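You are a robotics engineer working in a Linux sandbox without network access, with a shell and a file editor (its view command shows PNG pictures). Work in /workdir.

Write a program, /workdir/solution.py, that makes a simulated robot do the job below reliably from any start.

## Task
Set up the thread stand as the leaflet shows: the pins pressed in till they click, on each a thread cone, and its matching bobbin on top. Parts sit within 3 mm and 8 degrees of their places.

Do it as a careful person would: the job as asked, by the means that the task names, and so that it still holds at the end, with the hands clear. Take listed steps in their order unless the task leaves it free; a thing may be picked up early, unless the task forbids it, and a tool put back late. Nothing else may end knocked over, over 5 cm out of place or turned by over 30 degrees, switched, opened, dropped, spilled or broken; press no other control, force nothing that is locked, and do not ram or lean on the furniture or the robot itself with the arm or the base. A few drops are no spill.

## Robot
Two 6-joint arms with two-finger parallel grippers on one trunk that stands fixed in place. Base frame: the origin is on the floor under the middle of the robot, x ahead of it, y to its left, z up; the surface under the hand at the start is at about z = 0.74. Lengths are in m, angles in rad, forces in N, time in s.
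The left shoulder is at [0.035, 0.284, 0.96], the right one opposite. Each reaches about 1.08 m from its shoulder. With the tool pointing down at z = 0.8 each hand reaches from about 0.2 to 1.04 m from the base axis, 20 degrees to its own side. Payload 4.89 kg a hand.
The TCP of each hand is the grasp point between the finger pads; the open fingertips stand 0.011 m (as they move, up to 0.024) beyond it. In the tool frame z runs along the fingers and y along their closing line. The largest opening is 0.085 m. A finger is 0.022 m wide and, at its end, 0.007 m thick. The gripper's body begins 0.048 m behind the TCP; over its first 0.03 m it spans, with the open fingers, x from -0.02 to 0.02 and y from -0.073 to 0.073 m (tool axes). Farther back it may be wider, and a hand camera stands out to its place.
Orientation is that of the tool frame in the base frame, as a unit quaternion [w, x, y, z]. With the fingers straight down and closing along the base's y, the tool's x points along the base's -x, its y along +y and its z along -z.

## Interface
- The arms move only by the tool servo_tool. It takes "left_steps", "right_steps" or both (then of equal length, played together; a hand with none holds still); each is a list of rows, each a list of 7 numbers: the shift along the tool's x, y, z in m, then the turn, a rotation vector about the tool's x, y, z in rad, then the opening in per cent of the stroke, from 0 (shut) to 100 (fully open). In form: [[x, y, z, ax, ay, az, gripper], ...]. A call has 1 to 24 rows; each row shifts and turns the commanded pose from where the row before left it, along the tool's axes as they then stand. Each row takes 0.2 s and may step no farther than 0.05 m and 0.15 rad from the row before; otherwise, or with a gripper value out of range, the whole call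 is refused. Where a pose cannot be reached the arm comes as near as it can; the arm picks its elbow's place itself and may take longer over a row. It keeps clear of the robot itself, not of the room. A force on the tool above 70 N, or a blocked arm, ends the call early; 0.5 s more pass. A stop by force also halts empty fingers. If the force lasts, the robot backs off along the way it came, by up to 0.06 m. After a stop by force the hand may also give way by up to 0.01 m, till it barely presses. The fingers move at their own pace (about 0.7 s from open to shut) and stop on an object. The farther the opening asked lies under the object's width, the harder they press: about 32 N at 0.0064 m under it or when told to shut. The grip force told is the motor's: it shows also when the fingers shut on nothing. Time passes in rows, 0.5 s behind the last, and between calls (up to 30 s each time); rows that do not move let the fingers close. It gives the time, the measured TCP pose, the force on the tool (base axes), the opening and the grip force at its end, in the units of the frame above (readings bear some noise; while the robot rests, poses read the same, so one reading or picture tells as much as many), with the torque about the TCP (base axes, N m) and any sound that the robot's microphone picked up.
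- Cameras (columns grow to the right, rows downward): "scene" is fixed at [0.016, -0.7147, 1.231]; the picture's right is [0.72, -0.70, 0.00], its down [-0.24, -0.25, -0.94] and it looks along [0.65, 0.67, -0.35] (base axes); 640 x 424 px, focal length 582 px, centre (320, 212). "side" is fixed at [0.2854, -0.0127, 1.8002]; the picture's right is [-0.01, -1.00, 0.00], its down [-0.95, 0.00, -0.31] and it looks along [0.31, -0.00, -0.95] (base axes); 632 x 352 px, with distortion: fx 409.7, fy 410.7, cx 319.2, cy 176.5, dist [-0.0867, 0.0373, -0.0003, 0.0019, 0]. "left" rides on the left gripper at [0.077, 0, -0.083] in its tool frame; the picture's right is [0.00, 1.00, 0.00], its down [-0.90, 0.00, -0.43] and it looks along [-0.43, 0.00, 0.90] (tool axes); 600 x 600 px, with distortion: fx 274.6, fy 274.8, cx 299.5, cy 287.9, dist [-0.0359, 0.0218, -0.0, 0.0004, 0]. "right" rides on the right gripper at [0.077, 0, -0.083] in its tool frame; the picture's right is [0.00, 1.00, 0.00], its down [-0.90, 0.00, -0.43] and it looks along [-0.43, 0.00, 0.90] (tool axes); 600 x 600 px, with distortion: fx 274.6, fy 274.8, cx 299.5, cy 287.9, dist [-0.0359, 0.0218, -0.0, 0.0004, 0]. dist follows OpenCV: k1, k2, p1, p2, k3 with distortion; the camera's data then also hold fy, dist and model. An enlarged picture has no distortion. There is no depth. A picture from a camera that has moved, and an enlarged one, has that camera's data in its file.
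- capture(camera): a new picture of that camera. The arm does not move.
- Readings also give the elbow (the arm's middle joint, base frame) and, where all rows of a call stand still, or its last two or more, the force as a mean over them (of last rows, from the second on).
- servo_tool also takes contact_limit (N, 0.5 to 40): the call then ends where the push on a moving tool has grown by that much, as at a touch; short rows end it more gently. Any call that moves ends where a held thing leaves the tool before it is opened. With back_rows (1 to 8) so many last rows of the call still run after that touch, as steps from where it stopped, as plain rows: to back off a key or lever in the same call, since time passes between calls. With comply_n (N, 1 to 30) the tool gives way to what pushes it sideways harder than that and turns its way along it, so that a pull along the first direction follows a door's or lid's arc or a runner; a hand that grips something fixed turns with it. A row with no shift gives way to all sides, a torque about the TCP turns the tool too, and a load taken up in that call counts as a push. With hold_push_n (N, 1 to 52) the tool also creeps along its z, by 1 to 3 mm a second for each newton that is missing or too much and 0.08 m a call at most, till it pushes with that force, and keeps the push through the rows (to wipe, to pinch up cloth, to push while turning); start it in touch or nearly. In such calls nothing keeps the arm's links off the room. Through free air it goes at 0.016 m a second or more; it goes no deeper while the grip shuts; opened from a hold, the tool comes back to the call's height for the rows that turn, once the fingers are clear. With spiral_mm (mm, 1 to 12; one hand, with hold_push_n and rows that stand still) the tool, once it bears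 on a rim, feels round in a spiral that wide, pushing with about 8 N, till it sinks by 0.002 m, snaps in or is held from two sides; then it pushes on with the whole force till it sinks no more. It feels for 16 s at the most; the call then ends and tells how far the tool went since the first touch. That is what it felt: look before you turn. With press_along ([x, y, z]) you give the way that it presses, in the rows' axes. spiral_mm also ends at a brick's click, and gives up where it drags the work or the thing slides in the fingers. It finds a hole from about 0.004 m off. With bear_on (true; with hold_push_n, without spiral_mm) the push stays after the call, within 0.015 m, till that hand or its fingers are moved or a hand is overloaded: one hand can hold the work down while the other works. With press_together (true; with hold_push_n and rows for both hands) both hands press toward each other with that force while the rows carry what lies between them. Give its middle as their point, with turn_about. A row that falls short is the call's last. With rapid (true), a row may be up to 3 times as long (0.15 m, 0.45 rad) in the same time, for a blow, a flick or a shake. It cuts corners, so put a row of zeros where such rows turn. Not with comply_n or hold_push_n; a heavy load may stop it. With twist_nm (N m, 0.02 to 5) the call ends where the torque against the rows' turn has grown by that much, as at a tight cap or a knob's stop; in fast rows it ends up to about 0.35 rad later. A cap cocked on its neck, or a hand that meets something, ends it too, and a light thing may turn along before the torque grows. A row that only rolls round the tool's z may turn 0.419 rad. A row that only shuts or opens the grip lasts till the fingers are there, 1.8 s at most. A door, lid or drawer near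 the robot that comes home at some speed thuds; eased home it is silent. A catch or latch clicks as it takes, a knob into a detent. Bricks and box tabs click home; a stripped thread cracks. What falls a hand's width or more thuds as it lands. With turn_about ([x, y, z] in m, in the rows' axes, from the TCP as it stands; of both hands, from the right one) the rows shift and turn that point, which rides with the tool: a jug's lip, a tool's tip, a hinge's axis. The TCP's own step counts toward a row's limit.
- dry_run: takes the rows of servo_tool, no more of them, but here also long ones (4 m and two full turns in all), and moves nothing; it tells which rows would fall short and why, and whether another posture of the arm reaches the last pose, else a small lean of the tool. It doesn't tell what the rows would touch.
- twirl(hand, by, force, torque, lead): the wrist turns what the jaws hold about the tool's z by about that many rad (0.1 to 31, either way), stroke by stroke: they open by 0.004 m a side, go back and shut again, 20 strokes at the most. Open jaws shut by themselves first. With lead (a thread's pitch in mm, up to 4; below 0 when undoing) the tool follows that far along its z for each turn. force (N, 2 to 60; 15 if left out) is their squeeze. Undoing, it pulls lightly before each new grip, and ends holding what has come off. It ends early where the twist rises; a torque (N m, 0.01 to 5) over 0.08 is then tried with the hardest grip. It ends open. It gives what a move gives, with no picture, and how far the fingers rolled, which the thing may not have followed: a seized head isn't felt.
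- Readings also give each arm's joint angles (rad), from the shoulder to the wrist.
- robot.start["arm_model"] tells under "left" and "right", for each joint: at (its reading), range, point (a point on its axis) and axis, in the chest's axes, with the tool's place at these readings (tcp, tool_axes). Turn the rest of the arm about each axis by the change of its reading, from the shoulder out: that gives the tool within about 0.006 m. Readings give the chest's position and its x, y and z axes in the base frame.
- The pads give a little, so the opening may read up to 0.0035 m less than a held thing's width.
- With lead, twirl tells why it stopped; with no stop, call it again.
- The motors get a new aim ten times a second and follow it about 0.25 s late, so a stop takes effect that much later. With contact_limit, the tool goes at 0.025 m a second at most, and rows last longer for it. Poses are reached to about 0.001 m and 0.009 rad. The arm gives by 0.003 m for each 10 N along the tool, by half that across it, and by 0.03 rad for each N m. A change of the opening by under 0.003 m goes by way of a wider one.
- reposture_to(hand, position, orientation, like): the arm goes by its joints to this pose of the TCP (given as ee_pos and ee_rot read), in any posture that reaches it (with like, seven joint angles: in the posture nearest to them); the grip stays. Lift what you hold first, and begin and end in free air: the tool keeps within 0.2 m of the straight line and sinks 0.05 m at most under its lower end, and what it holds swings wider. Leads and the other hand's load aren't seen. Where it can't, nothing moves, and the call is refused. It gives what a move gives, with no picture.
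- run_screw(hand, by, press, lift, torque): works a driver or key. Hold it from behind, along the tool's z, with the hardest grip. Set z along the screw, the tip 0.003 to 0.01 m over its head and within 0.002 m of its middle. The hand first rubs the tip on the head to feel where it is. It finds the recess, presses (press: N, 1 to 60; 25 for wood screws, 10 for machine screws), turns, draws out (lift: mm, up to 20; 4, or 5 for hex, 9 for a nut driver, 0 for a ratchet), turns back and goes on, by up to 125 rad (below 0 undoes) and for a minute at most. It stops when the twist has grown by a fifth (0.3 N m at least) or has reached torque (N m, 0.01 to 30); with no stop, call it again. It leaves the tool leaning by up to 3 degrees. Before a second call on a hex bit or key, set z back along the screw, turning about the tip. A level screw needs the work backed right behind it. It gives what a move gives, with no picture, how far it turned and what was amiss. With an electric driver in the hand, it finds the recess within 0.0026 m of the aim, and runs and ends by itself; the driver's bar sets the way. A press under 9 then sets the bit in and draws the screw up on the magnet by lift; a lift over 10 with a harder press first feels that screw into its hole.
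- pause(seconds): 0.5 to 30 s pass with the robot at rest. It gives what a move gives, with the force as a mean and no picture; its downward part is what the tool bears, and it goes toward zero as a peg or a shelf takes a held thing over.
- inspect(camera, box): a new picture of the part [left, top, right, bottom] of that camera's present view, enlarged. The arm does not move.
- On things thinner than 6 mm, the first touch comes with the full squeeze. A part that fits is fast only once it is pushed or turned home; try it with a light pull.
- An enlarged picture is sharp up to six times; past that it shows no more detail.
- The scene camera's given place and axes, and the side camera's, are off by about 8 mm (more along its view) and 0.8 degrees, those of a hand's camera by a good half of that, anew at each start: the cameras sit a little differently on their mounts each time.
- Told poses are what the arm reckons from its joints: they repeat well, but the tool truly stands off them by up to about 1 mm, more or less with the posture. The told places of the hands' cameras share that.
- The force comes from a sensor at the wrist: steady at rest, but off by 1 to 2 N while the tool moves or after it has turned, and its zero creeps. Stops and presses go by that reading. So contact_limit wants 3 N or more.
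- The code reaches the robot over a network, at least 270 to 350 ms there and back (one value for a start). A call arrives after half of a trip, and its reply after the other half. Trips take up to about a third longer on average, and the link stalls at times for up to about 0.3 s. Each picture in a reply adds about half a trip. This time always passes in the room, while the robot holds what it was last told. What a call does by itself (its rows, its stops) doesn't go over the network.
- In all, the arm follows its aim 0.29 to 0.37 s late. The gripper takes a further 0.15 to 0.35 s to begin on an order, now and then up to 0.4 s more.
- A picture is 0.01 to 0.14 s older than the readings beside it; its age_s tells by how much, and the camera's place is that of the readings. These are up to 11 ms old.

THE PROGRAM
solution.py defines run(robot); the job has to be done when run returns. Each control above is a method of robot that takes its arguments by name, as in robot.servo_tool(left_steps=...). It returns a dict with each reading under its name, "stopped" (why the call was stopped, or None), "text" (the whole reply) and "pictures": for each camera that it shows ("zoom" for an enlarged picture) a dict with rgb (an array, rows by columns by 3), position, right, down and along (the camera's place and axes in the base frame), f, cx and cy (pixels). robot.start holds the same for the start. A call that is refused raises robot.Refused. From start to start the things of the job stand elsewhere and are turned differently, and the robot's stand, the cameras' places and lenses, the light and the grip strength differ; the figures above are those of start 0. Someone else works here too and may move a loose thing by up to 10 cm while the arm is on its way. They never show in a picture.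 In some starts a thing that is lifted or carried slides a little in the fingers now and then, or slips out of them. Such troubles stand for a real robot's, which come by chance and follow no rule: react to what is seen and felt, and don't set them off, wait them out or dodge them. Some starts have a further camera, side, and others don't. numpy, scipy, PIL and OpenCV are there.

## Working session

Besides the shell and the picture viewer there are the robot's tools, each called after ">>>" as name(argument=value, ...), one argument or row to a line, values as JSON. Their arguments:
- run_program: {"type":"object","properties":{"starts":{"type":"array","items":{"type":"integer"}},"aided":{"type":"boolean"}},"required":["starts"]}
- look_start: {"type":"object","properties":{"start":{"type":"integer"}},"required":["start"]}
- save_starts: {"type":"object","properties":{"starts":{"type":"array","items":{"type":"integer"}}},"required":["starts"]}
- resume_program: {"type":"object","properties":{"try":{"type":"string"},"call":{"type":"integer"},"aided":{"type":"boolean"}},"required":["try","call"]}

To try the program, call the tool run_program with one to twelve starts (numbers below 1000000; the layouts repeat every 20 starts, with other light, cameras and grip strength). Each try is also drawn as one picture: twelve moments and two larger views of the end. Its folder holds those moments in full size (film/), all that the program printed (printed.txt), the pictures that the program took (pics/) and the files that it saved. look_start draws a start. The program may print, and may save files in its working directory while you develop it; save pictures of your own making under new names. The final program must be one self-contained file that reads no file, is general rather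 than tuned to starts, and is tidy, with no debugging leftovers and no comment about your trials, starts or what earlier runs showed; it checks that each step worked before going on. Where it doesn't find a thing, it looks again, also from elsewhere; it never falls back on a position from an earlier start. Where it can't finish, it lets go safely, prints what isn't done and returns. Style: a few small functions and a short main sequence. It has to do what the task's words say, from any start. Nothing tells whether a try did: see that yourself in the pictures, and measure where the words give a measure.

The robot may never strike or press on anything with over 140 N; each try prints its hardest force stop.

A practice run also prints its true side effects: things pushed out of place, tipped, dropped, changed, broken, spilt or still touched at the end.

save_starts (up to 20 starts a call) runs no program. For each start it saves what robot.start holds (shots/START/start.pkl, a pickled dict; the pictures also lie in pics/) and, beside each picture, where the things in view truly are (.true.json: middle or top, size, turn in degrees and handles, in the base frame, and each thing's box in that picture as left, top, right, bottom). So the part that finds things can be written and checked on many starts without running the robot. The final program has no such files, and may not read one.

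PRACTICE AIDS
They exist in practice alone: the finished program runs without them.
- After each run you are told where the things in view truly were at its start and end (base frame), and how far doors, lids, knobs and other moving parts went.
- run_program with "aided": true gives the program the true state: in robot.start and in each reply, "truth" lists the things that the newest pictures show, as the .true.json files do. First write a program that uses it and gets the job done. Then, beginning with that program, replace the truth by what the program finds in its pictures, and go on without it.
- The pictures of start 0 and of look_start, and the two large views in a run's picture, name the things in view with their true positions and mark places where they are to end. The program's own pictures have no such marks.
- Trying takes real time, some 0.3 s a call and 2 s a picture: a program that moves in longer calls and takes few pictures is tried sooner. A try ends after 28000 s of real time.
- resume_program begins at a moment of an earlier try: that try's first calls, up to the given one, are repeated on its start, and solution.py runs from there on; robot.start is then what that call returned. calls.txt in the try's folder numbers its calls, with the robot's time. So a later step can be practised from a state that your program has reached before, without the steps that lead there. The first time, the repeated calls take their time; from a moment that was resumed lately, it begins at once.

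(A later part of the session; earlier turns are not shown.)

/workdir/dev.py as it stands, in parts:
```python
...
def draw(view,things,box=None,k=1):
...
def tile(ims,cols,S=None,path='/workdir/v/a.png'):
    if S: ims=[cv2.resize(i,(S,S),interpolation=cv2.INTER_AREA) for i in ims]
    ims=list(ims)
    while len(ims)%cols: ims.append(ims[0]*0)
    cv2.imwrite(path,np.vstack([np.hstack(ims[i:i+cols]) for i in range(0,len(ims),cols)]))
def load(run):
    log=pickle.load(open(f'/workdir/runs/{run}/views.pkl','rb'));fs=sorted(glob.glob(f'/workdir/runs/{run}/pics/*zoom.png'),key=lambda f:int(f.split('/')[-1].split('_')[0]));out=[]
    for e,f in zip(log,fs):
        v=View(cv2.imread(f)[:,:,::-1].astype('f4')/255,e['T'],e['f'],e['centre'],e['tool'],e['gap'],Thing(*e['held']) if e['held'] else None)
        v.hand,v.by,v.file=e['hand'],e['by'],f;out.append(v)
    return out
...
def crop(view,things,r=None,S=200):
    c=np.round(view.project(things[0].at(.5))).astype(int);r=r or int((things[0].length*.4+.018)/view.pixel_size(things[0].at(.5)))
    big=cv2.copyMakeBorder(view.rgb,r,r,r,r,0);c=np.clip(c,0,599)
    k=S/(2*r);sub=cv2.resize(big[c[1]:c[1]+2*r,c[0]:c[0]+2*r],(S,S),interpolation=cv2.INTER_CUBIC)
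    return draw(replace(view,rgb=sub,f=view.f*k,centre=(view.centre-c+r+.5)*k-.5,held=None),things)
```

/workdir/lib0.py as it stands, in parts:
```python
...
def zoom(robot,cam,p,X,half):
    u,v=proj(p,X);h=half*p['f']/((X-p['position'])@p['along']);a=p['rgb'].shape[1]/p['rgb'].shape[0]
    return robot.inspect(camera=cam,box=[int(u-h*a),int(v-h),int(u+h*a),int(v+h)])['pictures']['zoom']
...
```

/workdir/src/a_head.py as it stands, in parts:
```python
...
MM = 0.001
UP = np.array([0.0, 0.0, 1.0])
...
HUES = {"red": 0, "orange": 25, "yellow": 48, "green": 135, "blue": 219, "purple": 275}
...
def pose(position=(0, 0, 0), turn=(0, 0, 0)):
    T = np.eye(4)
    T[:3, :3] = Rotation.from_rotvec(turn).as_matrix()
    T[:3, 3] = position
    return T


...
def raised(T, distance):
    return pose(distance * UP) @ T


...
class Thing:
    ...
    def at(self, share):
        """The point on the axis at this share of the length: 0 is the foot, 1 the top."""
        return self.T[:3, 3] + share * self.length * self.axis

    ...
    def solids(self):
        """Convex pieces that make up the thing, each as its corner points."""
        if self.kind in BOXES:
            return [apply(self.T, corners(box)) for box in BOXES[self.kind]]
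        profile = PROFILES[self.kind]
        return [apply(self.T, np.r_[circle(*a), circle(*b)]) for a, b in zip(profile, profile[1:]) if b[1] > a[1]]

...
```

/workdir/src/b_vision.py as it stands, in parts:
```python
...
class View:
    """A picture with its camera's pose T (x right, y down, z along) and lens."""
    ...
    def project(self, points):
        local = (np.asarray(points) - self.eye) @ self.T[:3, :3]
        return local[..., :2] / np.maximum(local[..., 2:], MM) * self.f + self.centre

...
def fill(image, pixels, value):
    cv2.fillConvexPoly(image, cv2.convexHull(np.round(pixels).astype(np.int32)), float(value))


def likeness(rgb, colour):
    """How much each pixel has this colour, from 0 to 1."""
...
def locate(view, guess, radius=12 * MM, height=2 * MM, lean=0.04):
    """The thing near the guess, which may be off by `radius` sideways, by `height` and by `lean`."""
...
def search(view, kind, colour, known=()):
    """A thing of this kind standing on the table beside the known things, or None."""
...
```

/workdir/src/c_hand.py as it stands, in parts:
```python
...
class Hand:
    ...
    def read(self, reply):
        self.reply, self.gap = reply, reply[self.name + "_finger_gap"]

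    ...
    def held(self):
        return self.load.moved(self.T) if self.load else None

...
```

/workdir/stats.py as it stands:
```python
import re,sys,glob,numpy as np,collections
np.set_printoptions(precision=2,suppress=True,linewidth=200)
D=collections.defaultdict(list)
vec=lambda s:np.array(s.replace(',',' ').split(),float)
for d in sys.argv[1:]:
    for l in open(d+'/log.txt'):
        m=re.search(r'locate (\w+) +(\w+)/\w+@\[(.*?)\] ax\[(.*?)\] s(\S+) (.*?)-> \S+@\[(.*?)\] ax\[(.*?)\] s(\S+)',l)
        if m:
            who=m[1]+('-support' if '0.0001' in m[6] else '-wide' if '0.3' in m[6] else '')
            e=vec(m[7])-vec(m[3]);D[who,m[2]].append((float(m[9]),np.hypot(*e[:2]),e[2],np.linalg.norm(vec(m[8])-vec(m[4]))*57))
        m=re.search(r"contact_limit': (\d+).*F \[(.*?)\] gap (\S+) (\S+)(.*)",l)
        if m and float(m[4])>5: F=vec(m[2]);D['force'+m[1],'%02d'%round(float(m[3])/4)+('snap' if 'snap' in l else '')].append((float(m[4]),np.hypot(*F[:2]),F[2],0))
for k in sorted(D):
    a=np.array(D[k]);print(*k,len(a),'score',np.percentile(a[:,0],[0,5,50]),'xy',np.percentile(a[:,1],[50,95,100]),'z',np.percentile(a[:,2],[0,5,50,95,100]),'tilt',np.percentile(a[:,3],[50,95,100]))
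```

```bash
cd /workdir; cat > sh.sh <<'EOF'
#!/bin/bash
# usage: sh.sh run from to
awk -v a=$2 -v b=$3 '{n=substr($1,2)+0} n>=a && n<=b' runs/$1/log.txt | grep -v "survey\|best_pose\|best_grip\|aim place" | sed -E 's/ +/ /g; s/\([0-9.]+s\)//; s/ ax\[0\. 0\. 1\.\] s0.00//g; s/locate (\w+) .*->/\1 ->/; s/(pick|place) mount .*->/\1 ->/; s/\{.contact_limit.: ([0-9]+)\}/cl\1/; s/servo //; s/ t=[0-9]+//' | cut -c1-${4:-200}
EOF
chmod +x sh.sh; ./sh.sh 010_start3 56 96 260
```

```text
#56 r 12 [ 687.4 -217.4 915.3] F [0.6, -0.1, 1.0] gap 20.0 0.1 
#57 view 21 right pick T[ 689.1 -217.9 915.3][ 0.26 -0.009 0.008]
#57 pick -> pin/white@[ 690.9 -217.2 748.2] ax[0.001 0. 1. ] s0.90 
#58 r 3 [ 689.4 -216.5 886.4] F [0.6, -0.3, 1.1] gap 20.0 0.2 
#59 view 22 right pick T[ 691.2 -216.9 886.6][ 0.26 -0.002 0.003]
#59 pick -> pin/white@[ 690.6 -216.9 748.7] ax[ 0.001 -0. 1. ] s0.88 
#60 r 3 [ 689.6 -216.5 886.4] F [0.7, 0.0, 1.1] gap 20.0 0.0 
#61 r 3 cl4 [ 689. -216.9 839.2] F [-0.2, 0.1, -0.4] gap 20.0 0.0 
#62 r 1 [ 689. -216.9 839.3] F [0.0, 0.1, -0.4] gap 5.7 23.1 
#62 TRUE spool pin [0.688, -0.217, 0.799] tilt 0 [0.749, 0.848]
#62 pick -> right 
#63 r 14 [670.3 -30. 902.1] F [-0.1, 0.3, -0.2] gap 5.7 23.2 
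#63 TRUE spool pin [0.67, -0.031, 0.862] tilt 0 [0.812, 0.911]
#64 view 23 right aim T[671.7 -30.5 902.3][ 0.268 0.001 -0.002]
#64 aim -> pin/white@[672. -30.7 812. ] ax[-0.003 -0. 1. ] s0.48 
#64 aim -> pin/white@[676.8 -29.5 808.1] ax[-0.136 -0.034 0.99 ] s0.55 
#64 aim -> hole/dark@[673.1 -30.1 787. ] ax[0. 0. 1.] s0.99 
#65 r 3 [679.4 -27.1 886.1] F [-0.3, 0.3, 0.1] gap 5.7 23.3 
#65 TRUE spool pin [0.674, -0.029, 0.846] tilt 8 [0.795, 0.896]
#66 r 1 cl4 [680. -27.3 876.2] F [0.6, 0.2, 1.4] gap 5.7 23.3 stopped in row 1 (right hand): TOUCH
#66 TRUE spool pin [0.674, -0.029, 0.836] tilt 8 [0.786, 0.886]
#67 r 1 [679.7 -27.4 876.2] F [0.1, 0.2, 1.2] gap 5.7 23.3 
#68 r 2 cl30 [681.7 -26.9 871.2] F [3.8, 0.3, 19.5] gap 5.7 22.9 
#68 TRUE spool pin [0.676, -0.029, 0.835] tilt 10 [0.785, 0.885]
#69 r 1 [682. -26.7 871.6] F [0.7, 0.2, 3.0] gap 5.7 23.3 
#70 r 2 cl30 [682.5 -26.5 870.7] F [4.1, 0.6, 27.2] gap 5.7 22.6 
#70 TRUE spool pin [0.676, -0.028, 0.835] tilt 11 [0.784, 0.885]
#71 r 1 [683. -26.3 871.1] F [1.0, 0.5, 3.1] gap 5.7 22.8 
#71 press_home place right T[680.9 -27.9 869. ][0.269 0.141 0.001] -> False 
#72 r 1 [683. -26.2 870.1] F [0.4, 0.0, 0.1] gap 20.0 0.0 
#72 TRUE spool pin [0.725, -0.036, 0.775] tilt 129 [0.737, 0.813]
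#73 r 3 [682.5 -26.2 914.7] F [-0.1, -0.1, -0.4] gap 20.0 0.0 
#74 view 24 right sits T[684.1 -26.7 914.7][0.268 0.149 0.002]
#74 sits -> pin/white@[673.4 -34.8 779.2] ax[0.002 0.003 1. ] s0.06 
#74 sits place right pin/white@[673.1 -30.1 775. ] -> False 
#74 place -> False 
#75 r 10 [ 737.6 -216.6 914. ] F [0.2, 0.4, -1.2] gap 20.0 0.3 
#76 view 25 right pick T[ 738.9 -217. 914.2][ 0.784 0.003 -0.001]
#76 pick -> pin/white@[ 738.4 -217.3 748.8] ax[-0. 0.001 1. ] s0.87 
#77 r 3 [ 737.3 -216.3 886.3] F [-0.3, 0.0, -1.1] gap 20.0 0.1 
#78 view 26 right pick T[ 739.1 -216.9 886.3][ 0.785 -0.003 0.003]
#78 pick -> pin/white@[ 738.6 -217.4 749.5] ax[-0.003 -0. 1. ] s0.90 
#79 r 3 [ 736.9 -217.2 887.6] F [0.0, 0.1, -1.3] gap 20.0 0.0 
#80 r 3 cl4 [ 736.4 -217. 840.6] F [0.2, 0.0, 0.2] gap 20.0 0.1 
#81 r 1 [ 736.4 -216.9 840.7] F [-0.2, 0.0, 0.2] gap 5.7 23.0 
#81 pick -> right 
#82 r 14 [671.4 -29.9 903. ] F [-0.1, -0.1, 0.0] gap 5.7 23.7 
#82 TRUE spool pin [0.671, -0.03, 0.86] tilt 0 [0.81, 0.909]
#83 view 27 right aim T[673. -30.5 903.4][ 0.785 0.002 -0.001]
#83 aim -> pin/white@[672.9 -30.8 811.2] ax[0.002 0.003 1. ] s0.57 
#83 aim -> pin/white@[676.2 -27.4 808. ] ax[-0.095 -0.095 0.991] s0.58 
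#83 aim -> hole/dark@[673.3 -30.1 787. ] ax[0. 0. 1.] s0.99 
#84 r 3 [678. -23.3 886.5] F [-0.5, 0.4, 0.8] gap 5.7 23.7 
#84 TRUE spool pin [0.673, -0.028, 0.844] tilt 8 [0.793, 0.894]
#85 r 1 cl4 [678.3 -23.1 879. ] F [0.2, 0.6, 0.7] gap 5.7 23.7 stopped in row 1 (right hand): TOUCH
#85 TRUE spool pin [0.674, -0.027, 0.836] tilt 8 [0.785, 0.887]
#86 r 1 [678.1 -23.2 879. ] F [0.2, 0.2, 0.6] gap 5.7 23.7 
#86 TRUE spool pin [0.673, -0.028, 0.836] tilt 8 [0.785, 0.887]
#87 r 2 cl30 [678.8 -21.9 873.6] F [1.7, 2.6, 22.3] gap 5.7 23.1 
#87 TRUE spool pin [0.675, -0.026, 0.835] tilt 10 [0.784, 0.886]
#88 r 1 [678.6 -22.2 874.1] F [0.5, 0.6, 2.8] gap 5.7 23.3 
#88 TRUE spool pin [0.674, -0.027, 0.836] tilt 10 [0.785, 0.886]
#89 r 2 cl30 [680. -20.9 872.7] F [3.1, 3.6, 30.1] gap 5.7 23.8 
#89 TRUE spool pin [0.675, -0.026, 0.835] tilt 12 [0.784, 0.885]
#90 r 1 [679.8 -21.2 873.4] F [0.1, 0.3, 3.2] gap 5.7 23.0 
#90 press_home place right T[679.1 -24.1 870.2][ 0.785 0.136 -0.001] -> False 
#91 r 1 [679.7 -21. 872. ] F [-0.2, 0.2, 0.1] gap 20.0 0.1 
#91 TRUE spool pin [0.725, -0.045, 0.775] tilt 129 [0.736, 0.814]
#91 TRUE spool pin [0.752, 0.011, 0.753] tilt 98 [0.737, 0.769]
#92 r 3 [679.7 -21.1 914.1] F [0.1, 0.0, 0.2] gap 20.0 0.1 
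#92 TRUE spool pin [0.725, -0.046, 0.775] tilt 129 [0.736, 0.813]
#92 TRUE spool pin [0.747, 0.01, 0.749] tilt 94 [0.735, 0.763]
#93 view 28 right sits T[680.9 -21.3 914.6][ 0.781 0.126 -0.01 ]
#93 sits -> pin/white@[669.5 -33.3 786.3] ax[-0.017 -0.008 1. ] s0.00 
#93 sits place right pin/white@[673.3 -30.1 775. ] -> False 
#93 place -> False 
#94 r 12 [ 737.3 -265. 914.9] F [0.3, -0.4, 0.0] gap 20.0 0.0 
#95 view 29 right pick T[ 738.9 -265.3 914.9][ 0.792 0.001 -0.005]
#95 pick -> pin/white@[ 738.7 -265.2 748.7] ax[-0. 0.002 1. ] s0.89 
#96 r 3 [ 737.2 -264.7 886. ] F [0.5, -0.3, 0.2] gap 20.0 0.1 
```

```bash
cd /workdir && grep -h -o "| .*\|stopped.*\|heard.*" runs/010*/log.txt | sed -E 's/[0-9.]+/N/g' | sort | uniq -c | sort -rn | cut -c1-260; grep -H "pick mount.*None\|place mount.*False\|aim place.*None" runs/0{09,10}*/log.txt | cut -c6-110
```

```text
    135 stopped in row N (right hand): TOUCH
     68 heard: snap
     64 stopped in row N (left hand): TOUCH
      1 heard: thud | stopped in row N (right hand): the held thing left the tool; the commanded pose is now the measured one
      1 heard: pop
009_start0/log.txt:#310 t=682 pick mount  (right left) bobbin/purple@[568.  -48.7 742.8] ax[ 0.003 -0.005
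009_start4/log.txt:#227 t=493 pick mount  (right left) cone/purple@[569.   13.9 743.4] ax[0.005 0.001 1. 
010_start1/log.txt:#215 t=469 pick mount  (right left) cone/purple@[483.4  59.6 743.4] ax[0.002 0.001 1. 
010_start10/log.txt:#58 t=160 place mount  right pin red -> False (0.4s)
010_start10/log.txt:#68 t=186 aim place  left pin red -> None (0.1s)
010_start2/log.txt:#185 t=423 pick mount  (right left) cone/green@[777.9 -24.9 742.1] ax[ 0.    -0.001  1
010_start2/log.txt:#229 t=528 place mount  right cone purple -> False (0.1s)
010_start3/log.txt:#74 t=185 place mount  right pin orange -> False (2.2s)
010_start3/log.txt:#93 t=221 place mount  right pin orange -> False (2.6s)
010_start3/log.txt:#112 t=257 place mount  right pin orange -> False (2.5s)
010_start3/log.txt:#131 t=293 place mount  right pin orange -> False (2.2s)
010_start3/log.txt:#150 t=329 place mount  right pin orange -> False (2.2s)
010_start5/log.txt:#217 t=494 pick mount  (right left) cone/purple@[523.4  70.4 742.2] ax[ 0.003 -0.     
010_start7/log.txt:#213 t=467 pick mount  (right left) cone/blue@[ 771.3 -151.9  742.3] ax[0.    0.002 1.
010_start9/log.txt:#139 t=318 pick mount  (right left) cone/red@[514.8 284.3 742.5] ax[0.005 0.001 1.   ]
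010_start9/log.txt:#226 t=509 aim place  left cone purple -> None (1.6s)
010_start9/log.txt:#230 t=526 aim place  left cone purple -> None (1.6s)
010_start9/log.txt:#234 t=544 aim place  left cone purple -> None (1.6s)
010_start9/log.txt:#238 t=561 aim place  left cone purple -> None (1.6s)
```

```bash
cd /workdir && ./sh.sh 010_start2 226 246 230 | grep -v " view "; echo; ./sh.sh 010_start9 223 226 200; echo; ./sh.sh 010_start10 46 58 200| grep -v " view "; grep -H "heard: pop" runs/010*/log.txt | cut -c1-200
```

```text
#226 r 3 cl4 [659.5 167.2 796.4] F [0.1, -0.2, -1.0] gap 47.3 0.1 
#227 r 1 [659.6 167.2 796.6] F [0.2, -0.6, -0.9] gap 32.5 33.0 
#227 TRUE purple thread cone [0.66, 0.168, 0.771] tilt 0 [0.743, 0.799]
#227 pick -> right 
#228 r 15 [647.7 85.1 942.8] F [0.5, 1.4, -0.5] gap 0.0 26.6 heard: thud | stopped in row 9 (right hand): the held thing left the tool; the commanded pose is now the measured one
#228 TRUE purple thread cone [0.661, 0.169, 0.771] tilt 0 [0.743, 0.799]
#229 r 1 [646.9 89.3 944. ] F [-0.2, 0.1, -0.6] gap 0.0 26.2 
#229 place -> False 
#230 r 19 [ 419.3 -517.4 1038.5] F [0.5, -0.2, -0.7] gap 0.0 26.0 
#231 l 17 [ 546.6 80.4 1025.8] F [1.0, -0.5, -0.3] gap 46.5 0.1 
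#232 note block/wood@[ 713.2 -263.3 743. ] ax[ 0. -0. 1.] s0.71
#232 note cone/purple@[662.3 169.2 742.3] ax[-0. 0.004 1. ] s0.92
#233 l 10 [662. 169.4 914. ] F [1.3, -1.2, 0.6] gap 46.5 0.0 
#234 pick -> cone/purple@[662.1 169.2 742.8] ax[-0.001 -0. 1. ] s0.91 
#235 l 4 [661.1 168.1 836.8] F [0.9, -0.9, 0.4] gap 46.5 0.0 
#236 pick -> cone/purple@[662. 169.1 742.9] ax[-0.003 0. 1. ] s0.96 
#237 l 3 [660.8 169. 836.9] F [1.3, -0.6, 0.6] gap 46.5 0.1 
#238 l 3 cl4 [661. 169.2 796.8] F [0.5, -0.5, 0.0] gap 46.5 0.1 
#239 l 1 [660.9 169.2 797.1] F [0.7, -0.5, 0.0] gap 33.9 33.2 
#239 pick -> left 
#240 l 16 [ 615.3 -109.6 932. ] F [-1.1, 0.5, -1.2] gap 33.9 32.4 
#240 TRUE purple thread cone [0.616, -0.11, 0.906] tilt 0 [0.878, 0.934]
#241 aim -> cone/purple@[ 616.7 -109.4 877.9] ax[-0.007 0.006 1. ] s0.93 
#241 aim -> pin/white@[ 603.9 -103.5 753. ] ax[0.002 0.001 1. ] s0.88 
#242 l 2 [ 602.7 -103.9 911.2] F [-1.2, 0.8, -0.9] gap 33.9 33.0 
#242 TRUE purple thread cone [0.603, -0.104, 0.885] tilt 0 [0.857, 0.913]
#243 l 3 cl4 [ 603.3 -103.6 827.9] F [0.0, -0.1, 1.0] gap 33.9 32.7 stopped in row 3 (left hand): TOUCH
#243 TRUE purple thread cone [0.603, -0.104, 0.802] tilt 0 [0.774, 0.83]
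#244 l 1 [ 603.3 -103.6 827.9] F [-0.3, -0.3, 0.3] gap 33.9 32.8 
#245 l 1 [ 603.4 -103.5 827.8] F [-0.2, -0.2, -0.3] gap 47.9 0.1 
#246 l 4 [ 603.3 -103.8 914.6] F [0.3, -0.1, -0.1] gap 47.9 0.2 

#223 l 3 cl4 [662.6 325. 796.4] F [-0.5, -0.2, -0.5] gap 47.3 0.0 
#224 l 1 [662.6 325. 796.5] F [0.0, -0.2, -0.5] gap 33.2 28.4 
#224 pick -> left 
#225 l 19 [ 614.5 -111.7 930.9] F [0.5, 2.2, -1.4] gap 33.2 27.6 
#225 TRUE purple thread cone [0.615, -0.112, 0.905] tilt 0 [0.877, 0.934]
#226 TRUE purple thread cone [0.615, -0.111, 0.905] tilt 0 [0.877, 0.934]
#226 view 61 left aim T[ 613.9 -111.2 931.3][-0.525 -0.009 0. ]
#226 aim -> cone/purple@[ 614.1 -111.1 877.5] ax[-0.006 -0.002 1. ] s0.20 
#226 aim -> cone/purple@[ 614.1 -111.1 877.5] ax[-0.006 -0.002 1. ] s0.20 
#226 aim -> pin/white@[ 601.5 -103.8 753. ] ax[ 0.003 -0. 1. ] s0.89 

#46 r 1 [ 833.9 -213.5 837.8] F [0.3, -0.2, -0.2] gap 5.6 25.3 
#46 pick -> right 
#47 r 19 [767.5 92.8 900.4] F [-2.1, 0.6, -0.4] gap 5.6 25.3 
#48 aim -> pin/white@[770.5 93.3 811.9] ax[-0.001 0.001 1. ] s0.95 
#48 aim -> hole/dark@[771.3 94.2 787. ] ax[0. 0. 1.] s1.00 
#49 r 2 [767.8 93.7 880.3] F [-2.6, 1.0, 0.1] gap 5.6 25.6 
#50 r 1 cl4 [768.5 93.7 867.3] F [0.8, 0.4, -4.0] gap 5.6 25.3 stopped in row 1 (right hand): TOUCH
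#51 r 1 [768.5 93.3 868.6] F [0.0, 0.0, -4.4] gap 5.6 25.2 
#52 r 2 cl30 [768.7 93.6 865.1] F [-1.6, -0.8, 7.5] gap 5.6 25.1 
#53 r 1 [768.7 92.9 866.5] F [0.7, 0.5, -4.6] gap 5.6 25.4 heard: snap
#54 r 2 cl30 [769.1 93.7 863.5] F [-2.7, -0.3, 13.4] gap 5.6 25.7 
#55 r 1 [769.2 93.7 863.7] F [0.0, 0.0, -3.6] gap 5.6 25.5 
#55 press_home place right T[769.9 93.4 865. ][ 0.262 -0.247 0.001] -> False 
#56 r 1 [769.4 93.7 863.7] F [-0.5, 0.6, 0.5] gap 20.0 0.0 
#57 r 3 [769.1 93.4 917.6] F [-0.5, 0.1, -0.8] gap 20.0 0.1 
#58 sits -> pin/white@[771.4 94. 775. ] ax[0.01 0.005 1. ] s0.95 
#58 sits place right pin/white@[771.3 94.2 775. ] -> False 
#58 place -> False 
runs/010_start10/log.txt:#69 t=189       servo l 10  [ 699.7   -0.9 1019.1] F [0.5, 0.2, 0.1] gap 6.0 25.1 heard: pop
```

```bash
cd /workdir && cat > t16.py <<'EOF'
exec(open('dev.py').read())
ims=[]
for r,i in (('010_start3',23),('010_start10',20),('010_start9',-2),('010_start10',-1)):
    V=load(r);v=V[i];print(v.by,v.held.kind)
    t=locate(v,v.held,6*MM);w=locate(v,v.held,12*MM,10*MM,.3)
    ims.append(draw(replace(v,held=None),[t]));print(t.score,w.score)
tile(ims,4,480)
EOF
python t16.py
```

```text
aim pin
0.47801254508003993 0.5524182987171562
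aim pin
0.9517186880111694 0.7170388838824104
aim cone
0.20662217612830816 0.2066126601239565
aim bobbin
0.7985392419793067 0.803172720727765
```

View /workdir/v/a.png

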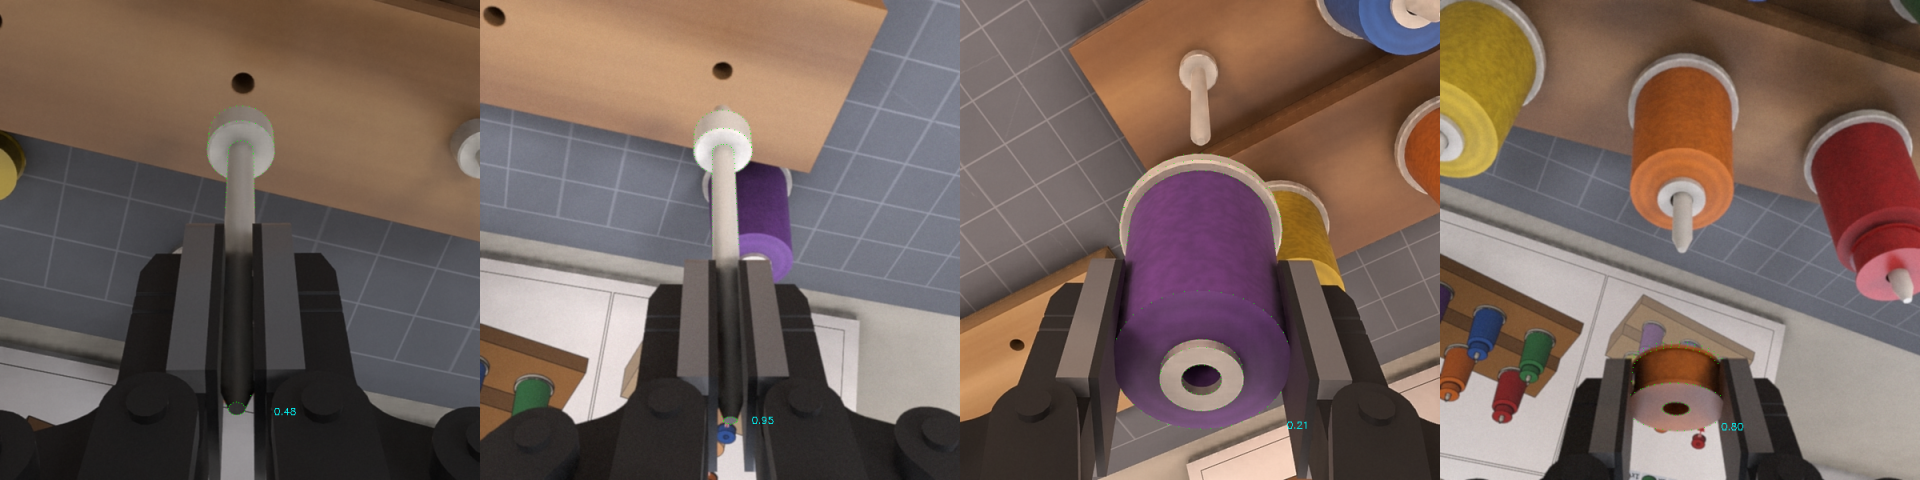

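```bash
cd /workdir && python stats.py $(ls -d runs/010_start* | grep -v "start3$\|start10$"); ./sh.sh 010_start10 268 276 200; for n in 1 2 5 7 9; do k=$(grep "pick mount.*None" runs/010_start$n/log.txt | head -1 | sed -E 's/#([0-9]+).*/\1/'); echo "-- $n"; ./sh.sh 010_start$n $((k-2)) $((k)) 140 | grep -v view; done
```

```text
aim bobbin 54 score [0.54 0.68 0.92] xy [0.29 0.97 2.14] z [-0.9 -0.6  0.   0.7  2.3] tilt [0.25 0.67 2.32]
aim cone 63 score [0.2  0.28 0.94] xy [0.32 0.71 1.17] z [-0.7  -0.6  -0.1   0.29  0.8 ] tilt [0.24 0.52 1.04]
aim pin 62 score [0.48 0.66 0.86] xy [0.34 1.24 3.89] z [-13.4   -1.19  -0.1    0.6    1.2 ] tilt [0.17 0.63 5.18]
aim-support cone 54 score [0.83 0.85 0.9 ] xy [0.79 1.87 2.78] z [-0.1 -0.1  0.   0.   0.1] tilt [0.08 0.19 0.7 ]
aim-support hole 62 score [0.43 0.99 1.  ] xy [0.34 1.14 1.79] z [0. 0. 0. 0. 0.] tilt [0. 0. 0.]
aim-support pin 63 score [0.69 0.85 0.9 ] xy [0.6  1.59 2.45] z [0. 0. 0. 0. 0.] tilt [0.13 0.51 0.62]
aim-wide bobbin 2 score [0.54 0.54 0.58] xy [0.47 0.77 0.81] z [0.2 0.2 0.2 0.2 0.2] tilt [0.46 0.56 0.57]
aim-wide cone 4 score [0.2  0.2  0.21] xy [0.32 0.35 0.36] z [-0.2 -0.2 -0.2 -0.2 -0.2] tilt [0.29 0.35 0.36]
aim-wide pin 2 score [0.52 0.52 0.56] xy [0.91 1.4  1.46] z [-1.2  -1.09 -0.15  0.79  0.9 ] tilt [3.26 6.03 6.34]
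force30 01snap 54 score [19.   19.36 30.35] xy [1.77 2.79 3.09] z [ 8.7   9.2  10.9  14.04 14.8 ] tilt [0. 0. 0.]
force30 02snap 6 score [26.1  26.12 31.3 ] xy [2.08 2.59 2.67] z [10.7  10.8  11.7  12.95 13.1 ] tilt [0. 0. 0.]
force4 01 56 score [19.2  19.58 30.1 ] xy [0.5  1.12 1.78] z [-4.8  -4.15 -3.15 -2.15  1.3 ] tilt [0. 0. 0.]
force4 02 6 score [26.   26.05 30.8 ] xy [0.59 0.97 1.  ] z [-4.3  -4.17 -3.65 -2.7  -2.6 ] tilt [0. 0. 0.]
force4 06 54 score [20.6  20.86 32.  ] xy [0.5  1.11 1.22] z [-0.2   0.    0.7   1.47  1.7 ] tilt [0. 0. 0.]
force4 08 39 score [20.6  20.69 32.1 ] xy [0.45 0.98 1.  ] z [-0.1  -0.01  0.8   1.32  1.7 ] tilt [0. 0. 0.]
force4 09 20 score [20.4  20.4  31.85] xy [0.39 1.34 1.49] z [-0.3  -0.3   0.75  1.14  1.9 ] tilt [0. 0. 0.]
pick bobbin 108 score [0.6  0.63 0.73] xy [0.36 1.76 2.77] z [-5.3 -1.7 -0.1  0.6  4.1] tilt [ 0.45  6.85 16.81]
pick cone 132 score [0.   0.86 0.93] xy [ 0.32  3.2  16.65] z [-2.6  -1.19  0.1   1.25  3.8 ] tilt [0.11 0.88 7.82]
pick pin 120 score [0.83 0.86 0.92] xy [0.34 1.   1.58] z [-2.3  -1.21  0.5   1.3   2.2 ] tilt [0.17 1.4  2.1 ]
sits bobbin 54 score [0.66 0.7  0.8 ] xy [0.36 0.92 1.57] z [-0.5  -0.43 -0.1   0.14  0.3 ] tilt [0.29 0.55 1.23]
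sits cone 59 score [0.91 0.92 0.93] xy [0.41 0.9  1.1 ] z [-0.5 -0.4 -0.2  0.2  0.2] tilt [0.18 0.41 1.42]
#268 r 11 [881. -35.6 914.5] F [0.7, -0.3, -0.3] gap 39.2 0.0 
#269 view 70 right pick T[882.2 -35.3 916. ][ 0.266 -0.244 -0.004]
#269 pick -> bobbin/orange@[886.3 -34.6 742.8] ax[0.005 0.003 1. ] s0.77 
#270 r 6 [880.2 -36.2 793.4] F [0.9, -0.6, -0.4] gap 39.2 0.1 
#271 view 71 right pick T[881.8 -36.3 795. ][ 0.266 -0.244 -0.003]
#271 pick -> bobbin/orange@[886.7 -34.6 742.8] ax[0.003 0.003 1. ] s0.90 
#272 r 3 [880.4 -35.6 792.8] F [0.4, -0.3, 0.1] gap 39.2 0.0 
#273 r 2 cl4 [880.4 -35.6 768.2] F [0.4, -0.4, 0.1] gap 39.2 0.1 
#274 r 1 [880.4 -35.6 768.4] F [0.5, -0.4, 0.4] gap 24.8 26.9 
#274 TRUE large orange bobbin [0.886, -0.034, 0.749] tilt 0 [0.743, 0.755]
#274 pick -> right 
#275 r 12 [792.4 64.4 929.1] F [-0.2, -0.1, -0.2] gap 24.8 26.8 
#275 TRUE large orange bobbin [0.797, 0.066, 0.91] tilt 0 [0.904, 0.915]
#276 view 72 right aim T[793.7 64.4 930.4][ 0.435 -0.247 0.003]
#276 aim -> bobbin/orange@[794. 64.7 906.7] ax[0.034 0.018 0.999] s0.73 
#276 aim -> cone/orange@[784.2 59.3 796. ] ax[ 0.001 -0.001 1. ] s0.89 
-- 1
#213 pick -> cone/purple@[483.3 59.9 743. ] ax[-0.002 0.001 1. ] s0.89 
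#214 l 4 [482.3 60.4 836.5] F [-0.4, -0.2, 0.5] gap 47.6 0.1 
#214 TRUE purple thread cone [0.526, 0.105, 0.771] tilt 0 [0.743, 0.799]
#215 pick -> cone/purple@[492.9 73.5 746.8] ax[ 0.007 -0.02 1. ] s0.00 
#215 pick -> None 
-- 2
#183 pick -> cone/green@[777.2 -27.5 742.9] ax[-0.001 0.001 1. ] s0.90 
#184 l 4 [776.4 -27.4 837. ] F [-0.3, 0.1, -0.3] gap 46.5 0.0 
#184 TRUE green thread cone [0.784, -0.095, 0.771] tilt 0 [0.743, 0.799]
#185 TRUE green thread cone [0.784, -0.097, 0.771] tilt 0 [0.743, 0.799]
#185 pick -> cone/green@[786.8 -22.9 741. ] ax[ 0.062 -0.066 0.996] s0.00 
#185 pick -> None 
-- 5
#215 pick -> cone/purple@[523.3 71.3 742.8] ax[-0.002 -0. 1. ] s0.91 
#216 r 4 [523. 69.5 836.1] F [-0.9, -0.7, 0.0] gap 46.8 0.1 
#216 TRUE purple thread cone [0.515, 0.122, 0.771] tilt 0 [0.743, 0.799]
#217 pick -> cone/purple@[512.9 81.5 742.9] ax[-0.079 -0.023 0.997] s0.00 
#217 pick -> None 
-- 7
#211 pick -> cone/blue@[ 771.1 -152.6 742.9] ax[-0.001 -0.001 1. ] s0.89 
#212 r 4 [ 770.5 -151.6 836.6] F [-0.4, -0.8, -0.4] gap 47.1 0.0 
#212 TRUE blue thread cone [0.74, -0.096, 0.771] tilt 0 [0.743, 0.799]
#213 pick -> cone/blue@[ 763.5 -139.6 744.6] ax[-0.08 -0.068 0.994] s0.00 
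#213 pick -> None 
-- 9
#137 pick -> cone/red@[515.4 283.4 743.2] ax[-0.001 -0.001 1. ] s0.93 
#138 r 4 [516.5 284. 837.4] F [-0.5, 0.6, 1.2] gap 46.8 0.1 
#138 TRUE red thread cone [0.597, 0.264, 0.771] tilt 0 [0.743, 0.799]
#139 TRUE red thread cone [0.606, 0.261, 0.771] tilt 0 [0.743, 0.799]
#139 pick -> cone/red@[511.9 294.4 743.3] ax[-0.104 -0.091 0.99 ] s0.00 
#139 pick -> None 
```

```bash
cd /workdir && ./sh.sh 010_start10 277 292 170 | grep -v view; python - <<'EOF'
import re,glob,numpy as np
vec=lambda s:np.array(s.split(),float)
for f in glob.glob('runs/010*/log.txt'):
    if 'start3/' in f: continue
    for l in open(f):
        m=re.search(r'locate aim +(\w+)/\w+@\[(.*?)\] ax\[(.*?)\] s(\S+) (.*?)-> \S+@\[(.*?)\] ax\[(.*?)\] s(\S+)',l)
        if m and '0.0001' not in m[5] and np.linalg.norm(vec(m[2])-vec(m[6]))>1.6: print(f[5:-8],l[:10],m[1],(vec(m[6])-vec(m[2])).round(1),(vec(m[7])-vec(m[3])).round(3),m[8])
EOF
grep -h "calibrate get" runs/010*/log.txt | sed 's/.*-> //' | cut -c11-34 | tr '\n' ' '
```

```text
#277 r 2 [781.5 58.4 901.5] F [-0.2, 0.4, 0.5] gap 24.8 26.5 
#277 TRUE large orange bobbin [0.787, 0.061, 0.882] tilt 2 [0.876, 0.888]
#278 r 1 cl4 [781.8 58.7 899.1] F [0.0, 0.0, 0.3] gap 24.8 26.5 stopped in row 1 (right hand): TOUCH
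#278 TRUE large orange bobbin [0.787, 0.061, 0.88] tilt 1 [0.874, 0.886]
#279 r 1 [781.9 58.7 899.2] F [-0.1, 0.1, -0.5] gap 24.8 26.6 
#280 r 6 [794.5 64. 925.6] F [-0.1, -0.2, 0.1] gap 24.8 26.4 
#280 TRUE large orange bobbin [0.8, 0.066, 0.906] tilt 1 [0.9, 0.912]
#281 aim -> bobbin/orange@[796.3 64.6 903.7] ax[0.04 0.004 0.999] s0.75 
#281 aim -> cone/orange@[784.5 59.3 796. ] ax[ 0.002 -0. 1. ] s0.89 
#282 r 2 [782.2 58.2 900.8] F [-0.1, -0.5, 0.3] gap 24.8 26.5 
#282 TRUE large orange bobbin [0.789, 0.061, 0.882] tilt 2 [0.876, 0.888]
#283 r 1 cl4 [783. 58.6 899. ] F [-0.1, 0.6, -0.4] gap 24.4 26.6 stopped in row 1 (right hand): TOUCH
#283 TRUE large orange bobbin [0.789, 0.061, 0.88] tilt 3 [0.874, 0.887]
#283 TRUE spool pin [0.783, 0.059, 0.824] tilt 0 [0.775, 0.874]
#284 r 1 [782.9 58.6 899.2] F [0.0, 0.4, -0.4] gap 24.4 26.7 
#285 r 6 [793.7 64.9 925.5] F [-0.8, -0.4, -0.8] gap 24.4 26.7 
#285 TRUE large orange bobbin [0.8, 0.067, 0.906] tilt 4 [0.9, 0.913]
#286 aim -> bobbin/orange@[795.5 65.4 903.8] ax[0.1 0.01 0.995] s0.77 
#286 aim -> cone/orange@[784.5 59.3 795.9] ax[-0.001 0.001 1. ] s0.89 
#287 r 2 [780.5 58.6 900.6] F [-0.2, 0.1, -0.2] gap 24.4 26.6 
#288 r 1 cl4 [780.9 58.8 897.9] F [-0.1, 0.4, 1.0] gap 24.4 26.8 stopped in row 1 (right hand): TOUCH
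#288 TRUE large orange bobbin [0.789, 0.061, 0.88] tilt 2 [0.874, 0.886]
#288 TRUE spool pin [0.784, 0.06, 0.824] tilt 0 [0.775, 0.874]
#289 r 1 [780.9 58.8 897.9] F [-0.3, 0.3, -0.2] gap 24.4 26.9 
#290 r 6 [792.8 64.6 926.6] F [-1.0, 0.6, -0.4] gap 24.4 26.9 
#290 TRUE large orange bobbin [0.801, 0.067, 0.909] tilt 2 [0.902, 0.915]
#291 aim -> bobbin/orange@[796.2 64.9 905.7] ax[0.011 0.01 1. ] s0.80 
#291 aim -> cone/orange@[784.5 59.4 796. ] ax[0. 0.002 1. ] s0.90 
#292 r 2 [781.1 59.2 899.7] F [0.1, 0.6, -0.8] gap 24.4 27.3 
#292 TRUE large orange bobbin [0.789, 0.062, 0.882] tilt 3 [0.875, 0.888]
010_start13 #112 t=267 pin [1.4 0.4 0.9] [-0.108 -0.026 -0.006] 0.52
010_start7 #82 t=207  pin [ -3.5   1.7 -13.4] [ 0.08  -0.043 -0.004] 0.70
010_start7 #87 t=215  pin [ 1.8 -0.3 -3.1] [-0.01   0.005  0.   ] 0.74
010_start7 #92 t=222  pin [ 1.2  0.3 -1.1] [-0.031 -0.004 -0.001] 0.81
010_start10 #68 t=186  pin [2.9 0.9 0. ] [-0.032 -0.013  0.   ] 0.77
010_start10 #72 t=200  pin [ 2.9 -0.2  0.3] [-0.035  0.003 -0.001] 0.85
010_start10 #276 t=622 bobbin [-3.8 -1.7  3.5] [ 0.03   0.02  -0.001] 0.73
010_start12 #296 t=627 bobbin [-2.1 -0.4  2.3] [ 0.032  0.025 -0.001] 0.72
010_start11 #112 t=270 pin [-1.2 -0.1 -3.8] [0.022 0.001 0.   ] 0.83
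@[638.7  20.4 743. ] ax[ @[637.4  19.7 743. ] ax[ @[737.2  20.  743. ] ax[ @[737.3  19.2 743. ] ax[ @[638.2 -31.2 743. ] ax[ @[636.9 -30.6 743. ] ax[ @[686.2 -77.7 743. ] ax[ @[687.8 -78.7 743. ] ax[ @[636.   19.6 743. ] ax[ @[636.6  20.2 743. ] ax[ @[637.3 -28.3 743. ] ax[ @[638.  -29.3 743. ] ax[ @[639.3 -29.8 743. ] ax[ @[637.  -31.5 743. ] ax[ @[637.3  71.4 743. ] ax[ @[637.   70.5 743. ] ax[ @[637.8  21.7 743. ] ax[ @[637.4  20.2 743. ] ax[ @[ 636.9 -131.6  743. ]  @[ 636.4 -131.3  743. ]  @[637.2 -29.3 743. ] ax[ @[636.9 -30.  743. ] ax[ @[635.8 -30.5 743. ] ax[ @[635.8 -29.9 743. ] ax[ 
```

```bash
cd /workdir && cat >> dev.py <<'EOF'
import re
def view_at(run,call):
    idx={int(m[1]):int(m[2]) for m in (re.match(r'#(\d+) \S+ +view (\d+)',l) for l in open(f'/workdir/runs/{run}/log.txt')) if m}
    log=pickle.load(open(f'/workdir/runs/{run}/views.pkl','rb'));fs=sorted(glob.glob(f'/workdir/runs/{run}/pics/*zoom.png'),key=lambda f:int(f.split('/')[-1].split('_')[0]))
    e,f=log[idx[call]],fs[idx[call]+len(fs)-len(log)]
    return View(cv2.imread(f)[:,:,::-1].astype('f4')/255,e['T'],e['f'],e['centre'],e['tool'],e['gap'],Thing(*e['held']) if e['held'] else None)
EOF
cat > t16.py <<'EOF'
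exec(open('dev.py').read())
ims=[]
for r,i,R in (('010_start10',276,90),('010_start12',296,90),('010_start7',82,230),('010_start11',112,230),('010_start13',112,230)):
    v=view_at(r,i)
    t=locate(v,v.held,6*MM)
    a=replace(v.held,T=raised(v.held.T,.02 if R>100 else 0),kind='hole') if R<100 else Thing('hole','dark',pose(v.held.at(.68)))
    ims.append(np.vstack([crop(v,[a,v.held],R,380),crop(v,[a,t],R,380)]))
tile(ims,5)
EOF
python t16.py; ./sh.sh 010_start7 81 94 150 | grep "TRUE\|aim -> pin\|cl4"
```

```text
#81 TRUE spool pin [0.672, -0.204, 0.842] tilt 0 [0.792, 0.891]
#82 aim -> pin/white@[ 667.5 -203.9 798.2] ax[ 0.079 -0.041 0.996] s0.70 
#83 TRUE spool pin [0.671, -0.204, 0.836] tilt 5 [0.786, 0.887]
#83 TRUE spool pin [0.671, -0.13, 0.824] tilt 0 [0.775, 0.874]
#84 r 1 cl4 [ 666.2 -200.8 896.4] F [0.5, 0.5, 1.3] gap 5.5 36.1 stopped in row 1 (right hand): TOUCH
#84 TRUE spool pin [0.672, -0.204, 0.836] tilt 5 [0.786, 0.887]
#86 TRUE spool pin [0.671, -0.204, 0.856] tilt 5 [0.806, 0.906]
#87 aim -> pin/white@[ 672.3 -206. 809. ] ax[-0.009 0.005 1. ] s0.74 
#88 TRUE spool pin [0.67, -0.204, 0.839] tilt 4 [0.789, 0.889]
#89 r 1 cl4 [ 664.6 -204.8 896.5] F [0.5, 0.1, 1.3] gap 5.5 36.1 stopped in row 1 (right hand): TOUCH
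#89 TRUE spool pin [0.67, -0.204, 0.836] tilt 4 [0.786, 0.886]
#91 TRUE spool pin [0.67, -0.203, 0.859] tilt 5 [0.809, 0.909]
#92 aim -> pin/white@[ 671.8 -204.6 810.7] ax[-0.032 -0.004 0.999] s0.81 
#93 TRUE spool pin [0.67, -0.204, 0.84] tilt 3 [0.79, 0.89]
#94 r 1 cl4 [ 665.6 -204.4 891.1] F [0.2, -0.5, -3.3] gap 5.5 36.1 stopped in row 1 (right hand): TOUCH
#94 TRUE spool pin [0.669, -0.204, 0.831] tilt 2 [0.781, 0.881]
```

View /workdir/v/a.png

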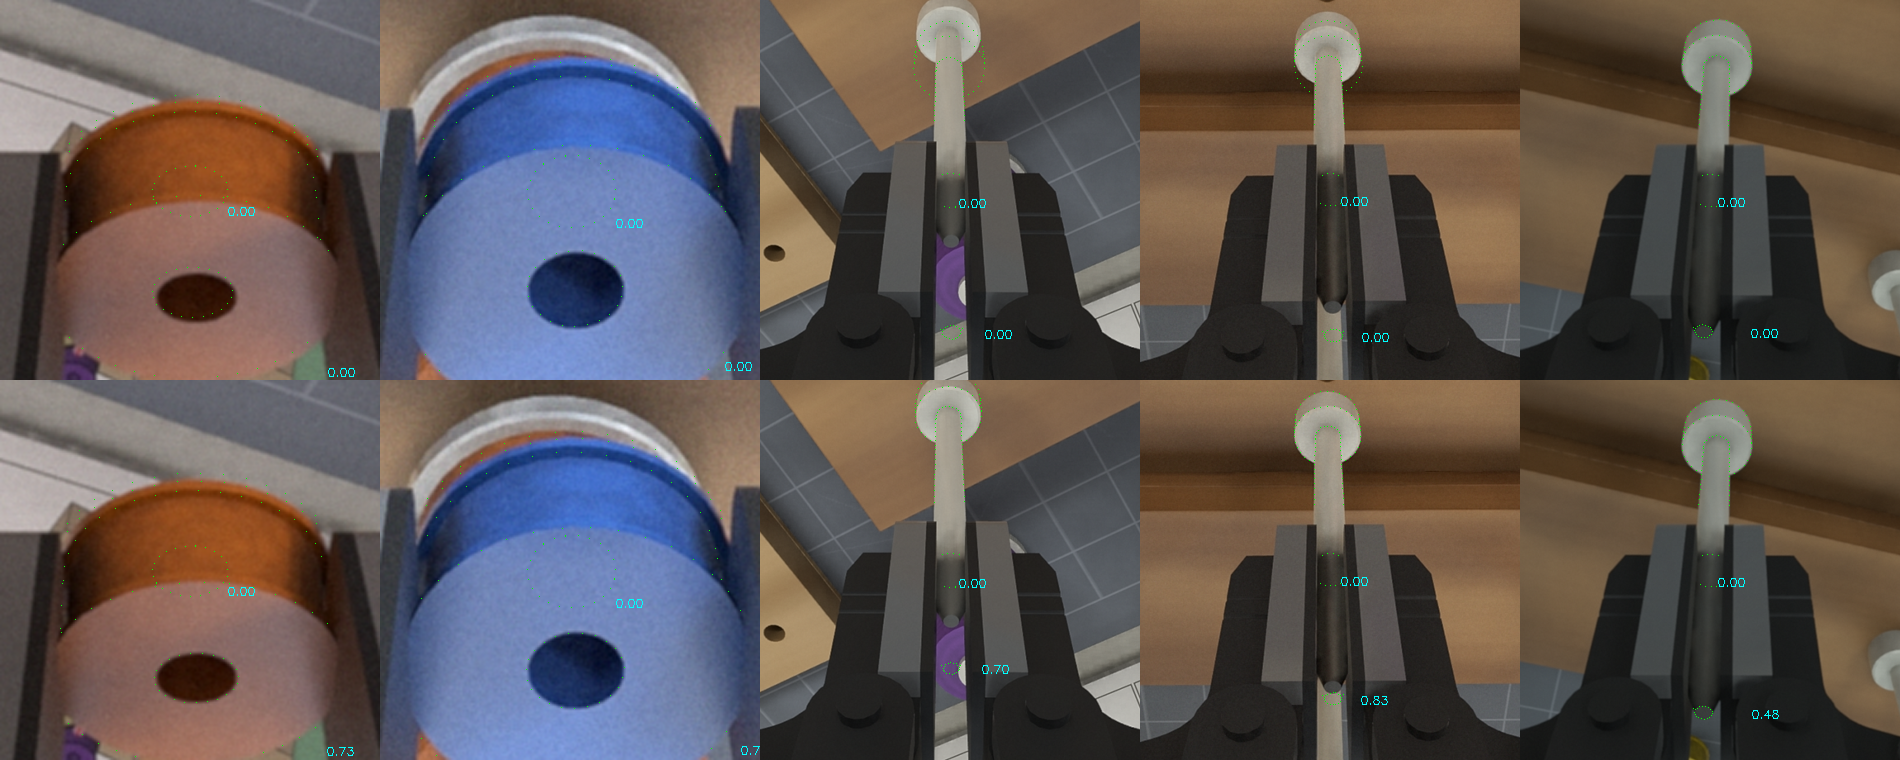

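```bash
cd /workdir && cat >> dev.py <<'EOF'
def fits(run,who):
    vec=lambda s:np.array(s.split(),float)
    def th(k,c,p,a,s):
        a=vec(a);a[2]=np.sqrt(max(0,1-a[0]**2-a[1]**2));return Thing(k,c,pose(vec(p)*MM,np.cross(UP,a)),float(s))
    for l in open(f'/workdir/runs/{run}/log.txt'):
        m=re.search(r'#(\d+) \S+ locate (\w+) +(\w+)/(\w+)@\[(.*?)\] ax\[(.*?)\] s(\S+) (.*?)-> \S+@\[(.*?)\] ax\[(.*?)\] s(\S+)',l)
        if m and m[2] in who: yield int(m[1]),m[2],m[8],th(m[3],m[4],m[5],m[6],m[7]),th(m[3],m[4],m[9],m[10],m[11])
def runs(*pats): return [d.split('/')[-1] for p in pats for d in sorted(glob.glob('/workdir/runs/'+p))]
EOF
cat > t17.py <<'EOF'
exec(open('dev.py').read())
import collections
H=collections.defaultdict(list)
for r in runs('009*','010*'):
    log=pickle.load(open(f'runs/{r}/views.pkl','rb'));G={}
    for h in ('left','right'):
        im=cv2.imread(f'runs/{r}/pics/000_{h}.png')[:,:,::-1].astype('f4')/255;p=im.reshape(-1,3);p=p[(p.max(1)<.95)&(p.max(1)>.1)];g=np.median(p/p.mean(1,keepdims=True),0);G[h]=g
    print(r[4:],G['left'],G['right'],end=' ')
    hands={int(m[1]):m[2] for m in (re.match(r'#(\d+) \S+ +view \d+ (\w+)',l) for l in open(f'/workdir/runs/{r}/log.txt')) if m}
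    for n,who,arg,g,t in fits(r,('pick','aim','sits')):
        if t.kind not in('cone','bobbin') or t.score<.15: continue
        v=view_at(r,n);m=np.zeros(v.rgb.shape[:2],'u1')
        for s in t.solids(): fill(m,v.project(s),1)
        row=[]
        for gain in (1,G[hands[n]]):
            p=cv2.cvtColor((v.rgb[m>0]/gain)[None].astype('f4'),cv2.COLOR_RGB2HSV)[0];h=(p[:,0]-HUES[t.colour]+180)%360-180+HUES[t.colour];row+=[np.median(h),np.median(p[:,1])]
        H[t.colour].append(row+[likeness(v.rgb[m>0][None],t.colour).mean()])
print()
for k in H:
    a=np.array(H[k]);print(k,len(a),'h',np.percentile(a[:,0],[0,50,100]).round(),'s',np.percentile(a[:,1],[0,50]),'WB h',np.percentile(a[:,2],[0,50,100]).round(),'s',np.percentile(a[:,3],[0,50]),'share',np.percentile(a[:,4],[0,5,50]))
EOF
python t17.py
```

```text
start0 [1.07 1.01 0.92] [1.06 1.01 0.92] start4 [1.08 1.   0.92] [1.   1.02 0.98] start1 [1.05 1.02 0.93] [1.07 1.01 0.91] start10 [1.05 1.   0.95] [1.04 0.99 0.97] start11 [1.07 1.02 0.91] [1.05 1.   0.94] start12 [1.02 0.99 0.99] [0.97 0.99 1.04] start13 [1.04 1.   0.96] [0.98 1.02 1.  ] start2 [1.09 1.01 0.9 ] [1.09 1.02 0.88] start3 [1.03 0.99 0.98] [1.04 0.99 0.97] start5 [1.01 1.02 0.98] [1.07 1.   0.92] start6 [1.05 1.01 0.93] [1.03 1.   0.97] start7 [1.02 1.02 0.95] [1.03 1.01 0.95] start8 [1.05 1.02 0.93] [1.06 1.02 0.91] start9 [1.15 0.98 0.87] [1.04 1.   0.96] 
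red 113 h [-14.   1.   5.] s [0.2  0.61] WB h [-22.  -2.   1.] s [0.21 0.58] share [0.46 0.74 0.8 ]
orange 118 h [15. 23. 29.] s [0.23 0.68] WB h [12. 24. 28.] s [0.21 0.65] share [0.32 0.49 0.79]
yellow 108 h [39. 46. 57.] s [0.25 0.66] WB h [46. 49. 56.] s [0.23 0.63] share [0.34 0.68 0.8 ]
green 108 h [111. 130. 146.] s [0.17 0.4 ] WB h [135. 140. 159.] s [0.16 0.43] share [0.35 0.63 0.76]
blue 108 h [216. 219. 224.] s [0.27 0.53] WB h [219. 221. 223.] s [0.29 0.58] share [0.39 0.69 0.78]
purple 119 h [258. 279. 303.] s [0.17 0.4 ] WB h [254. 268. 272.] s [0.22 0.45] share [0.21 0.22 0.75]
```

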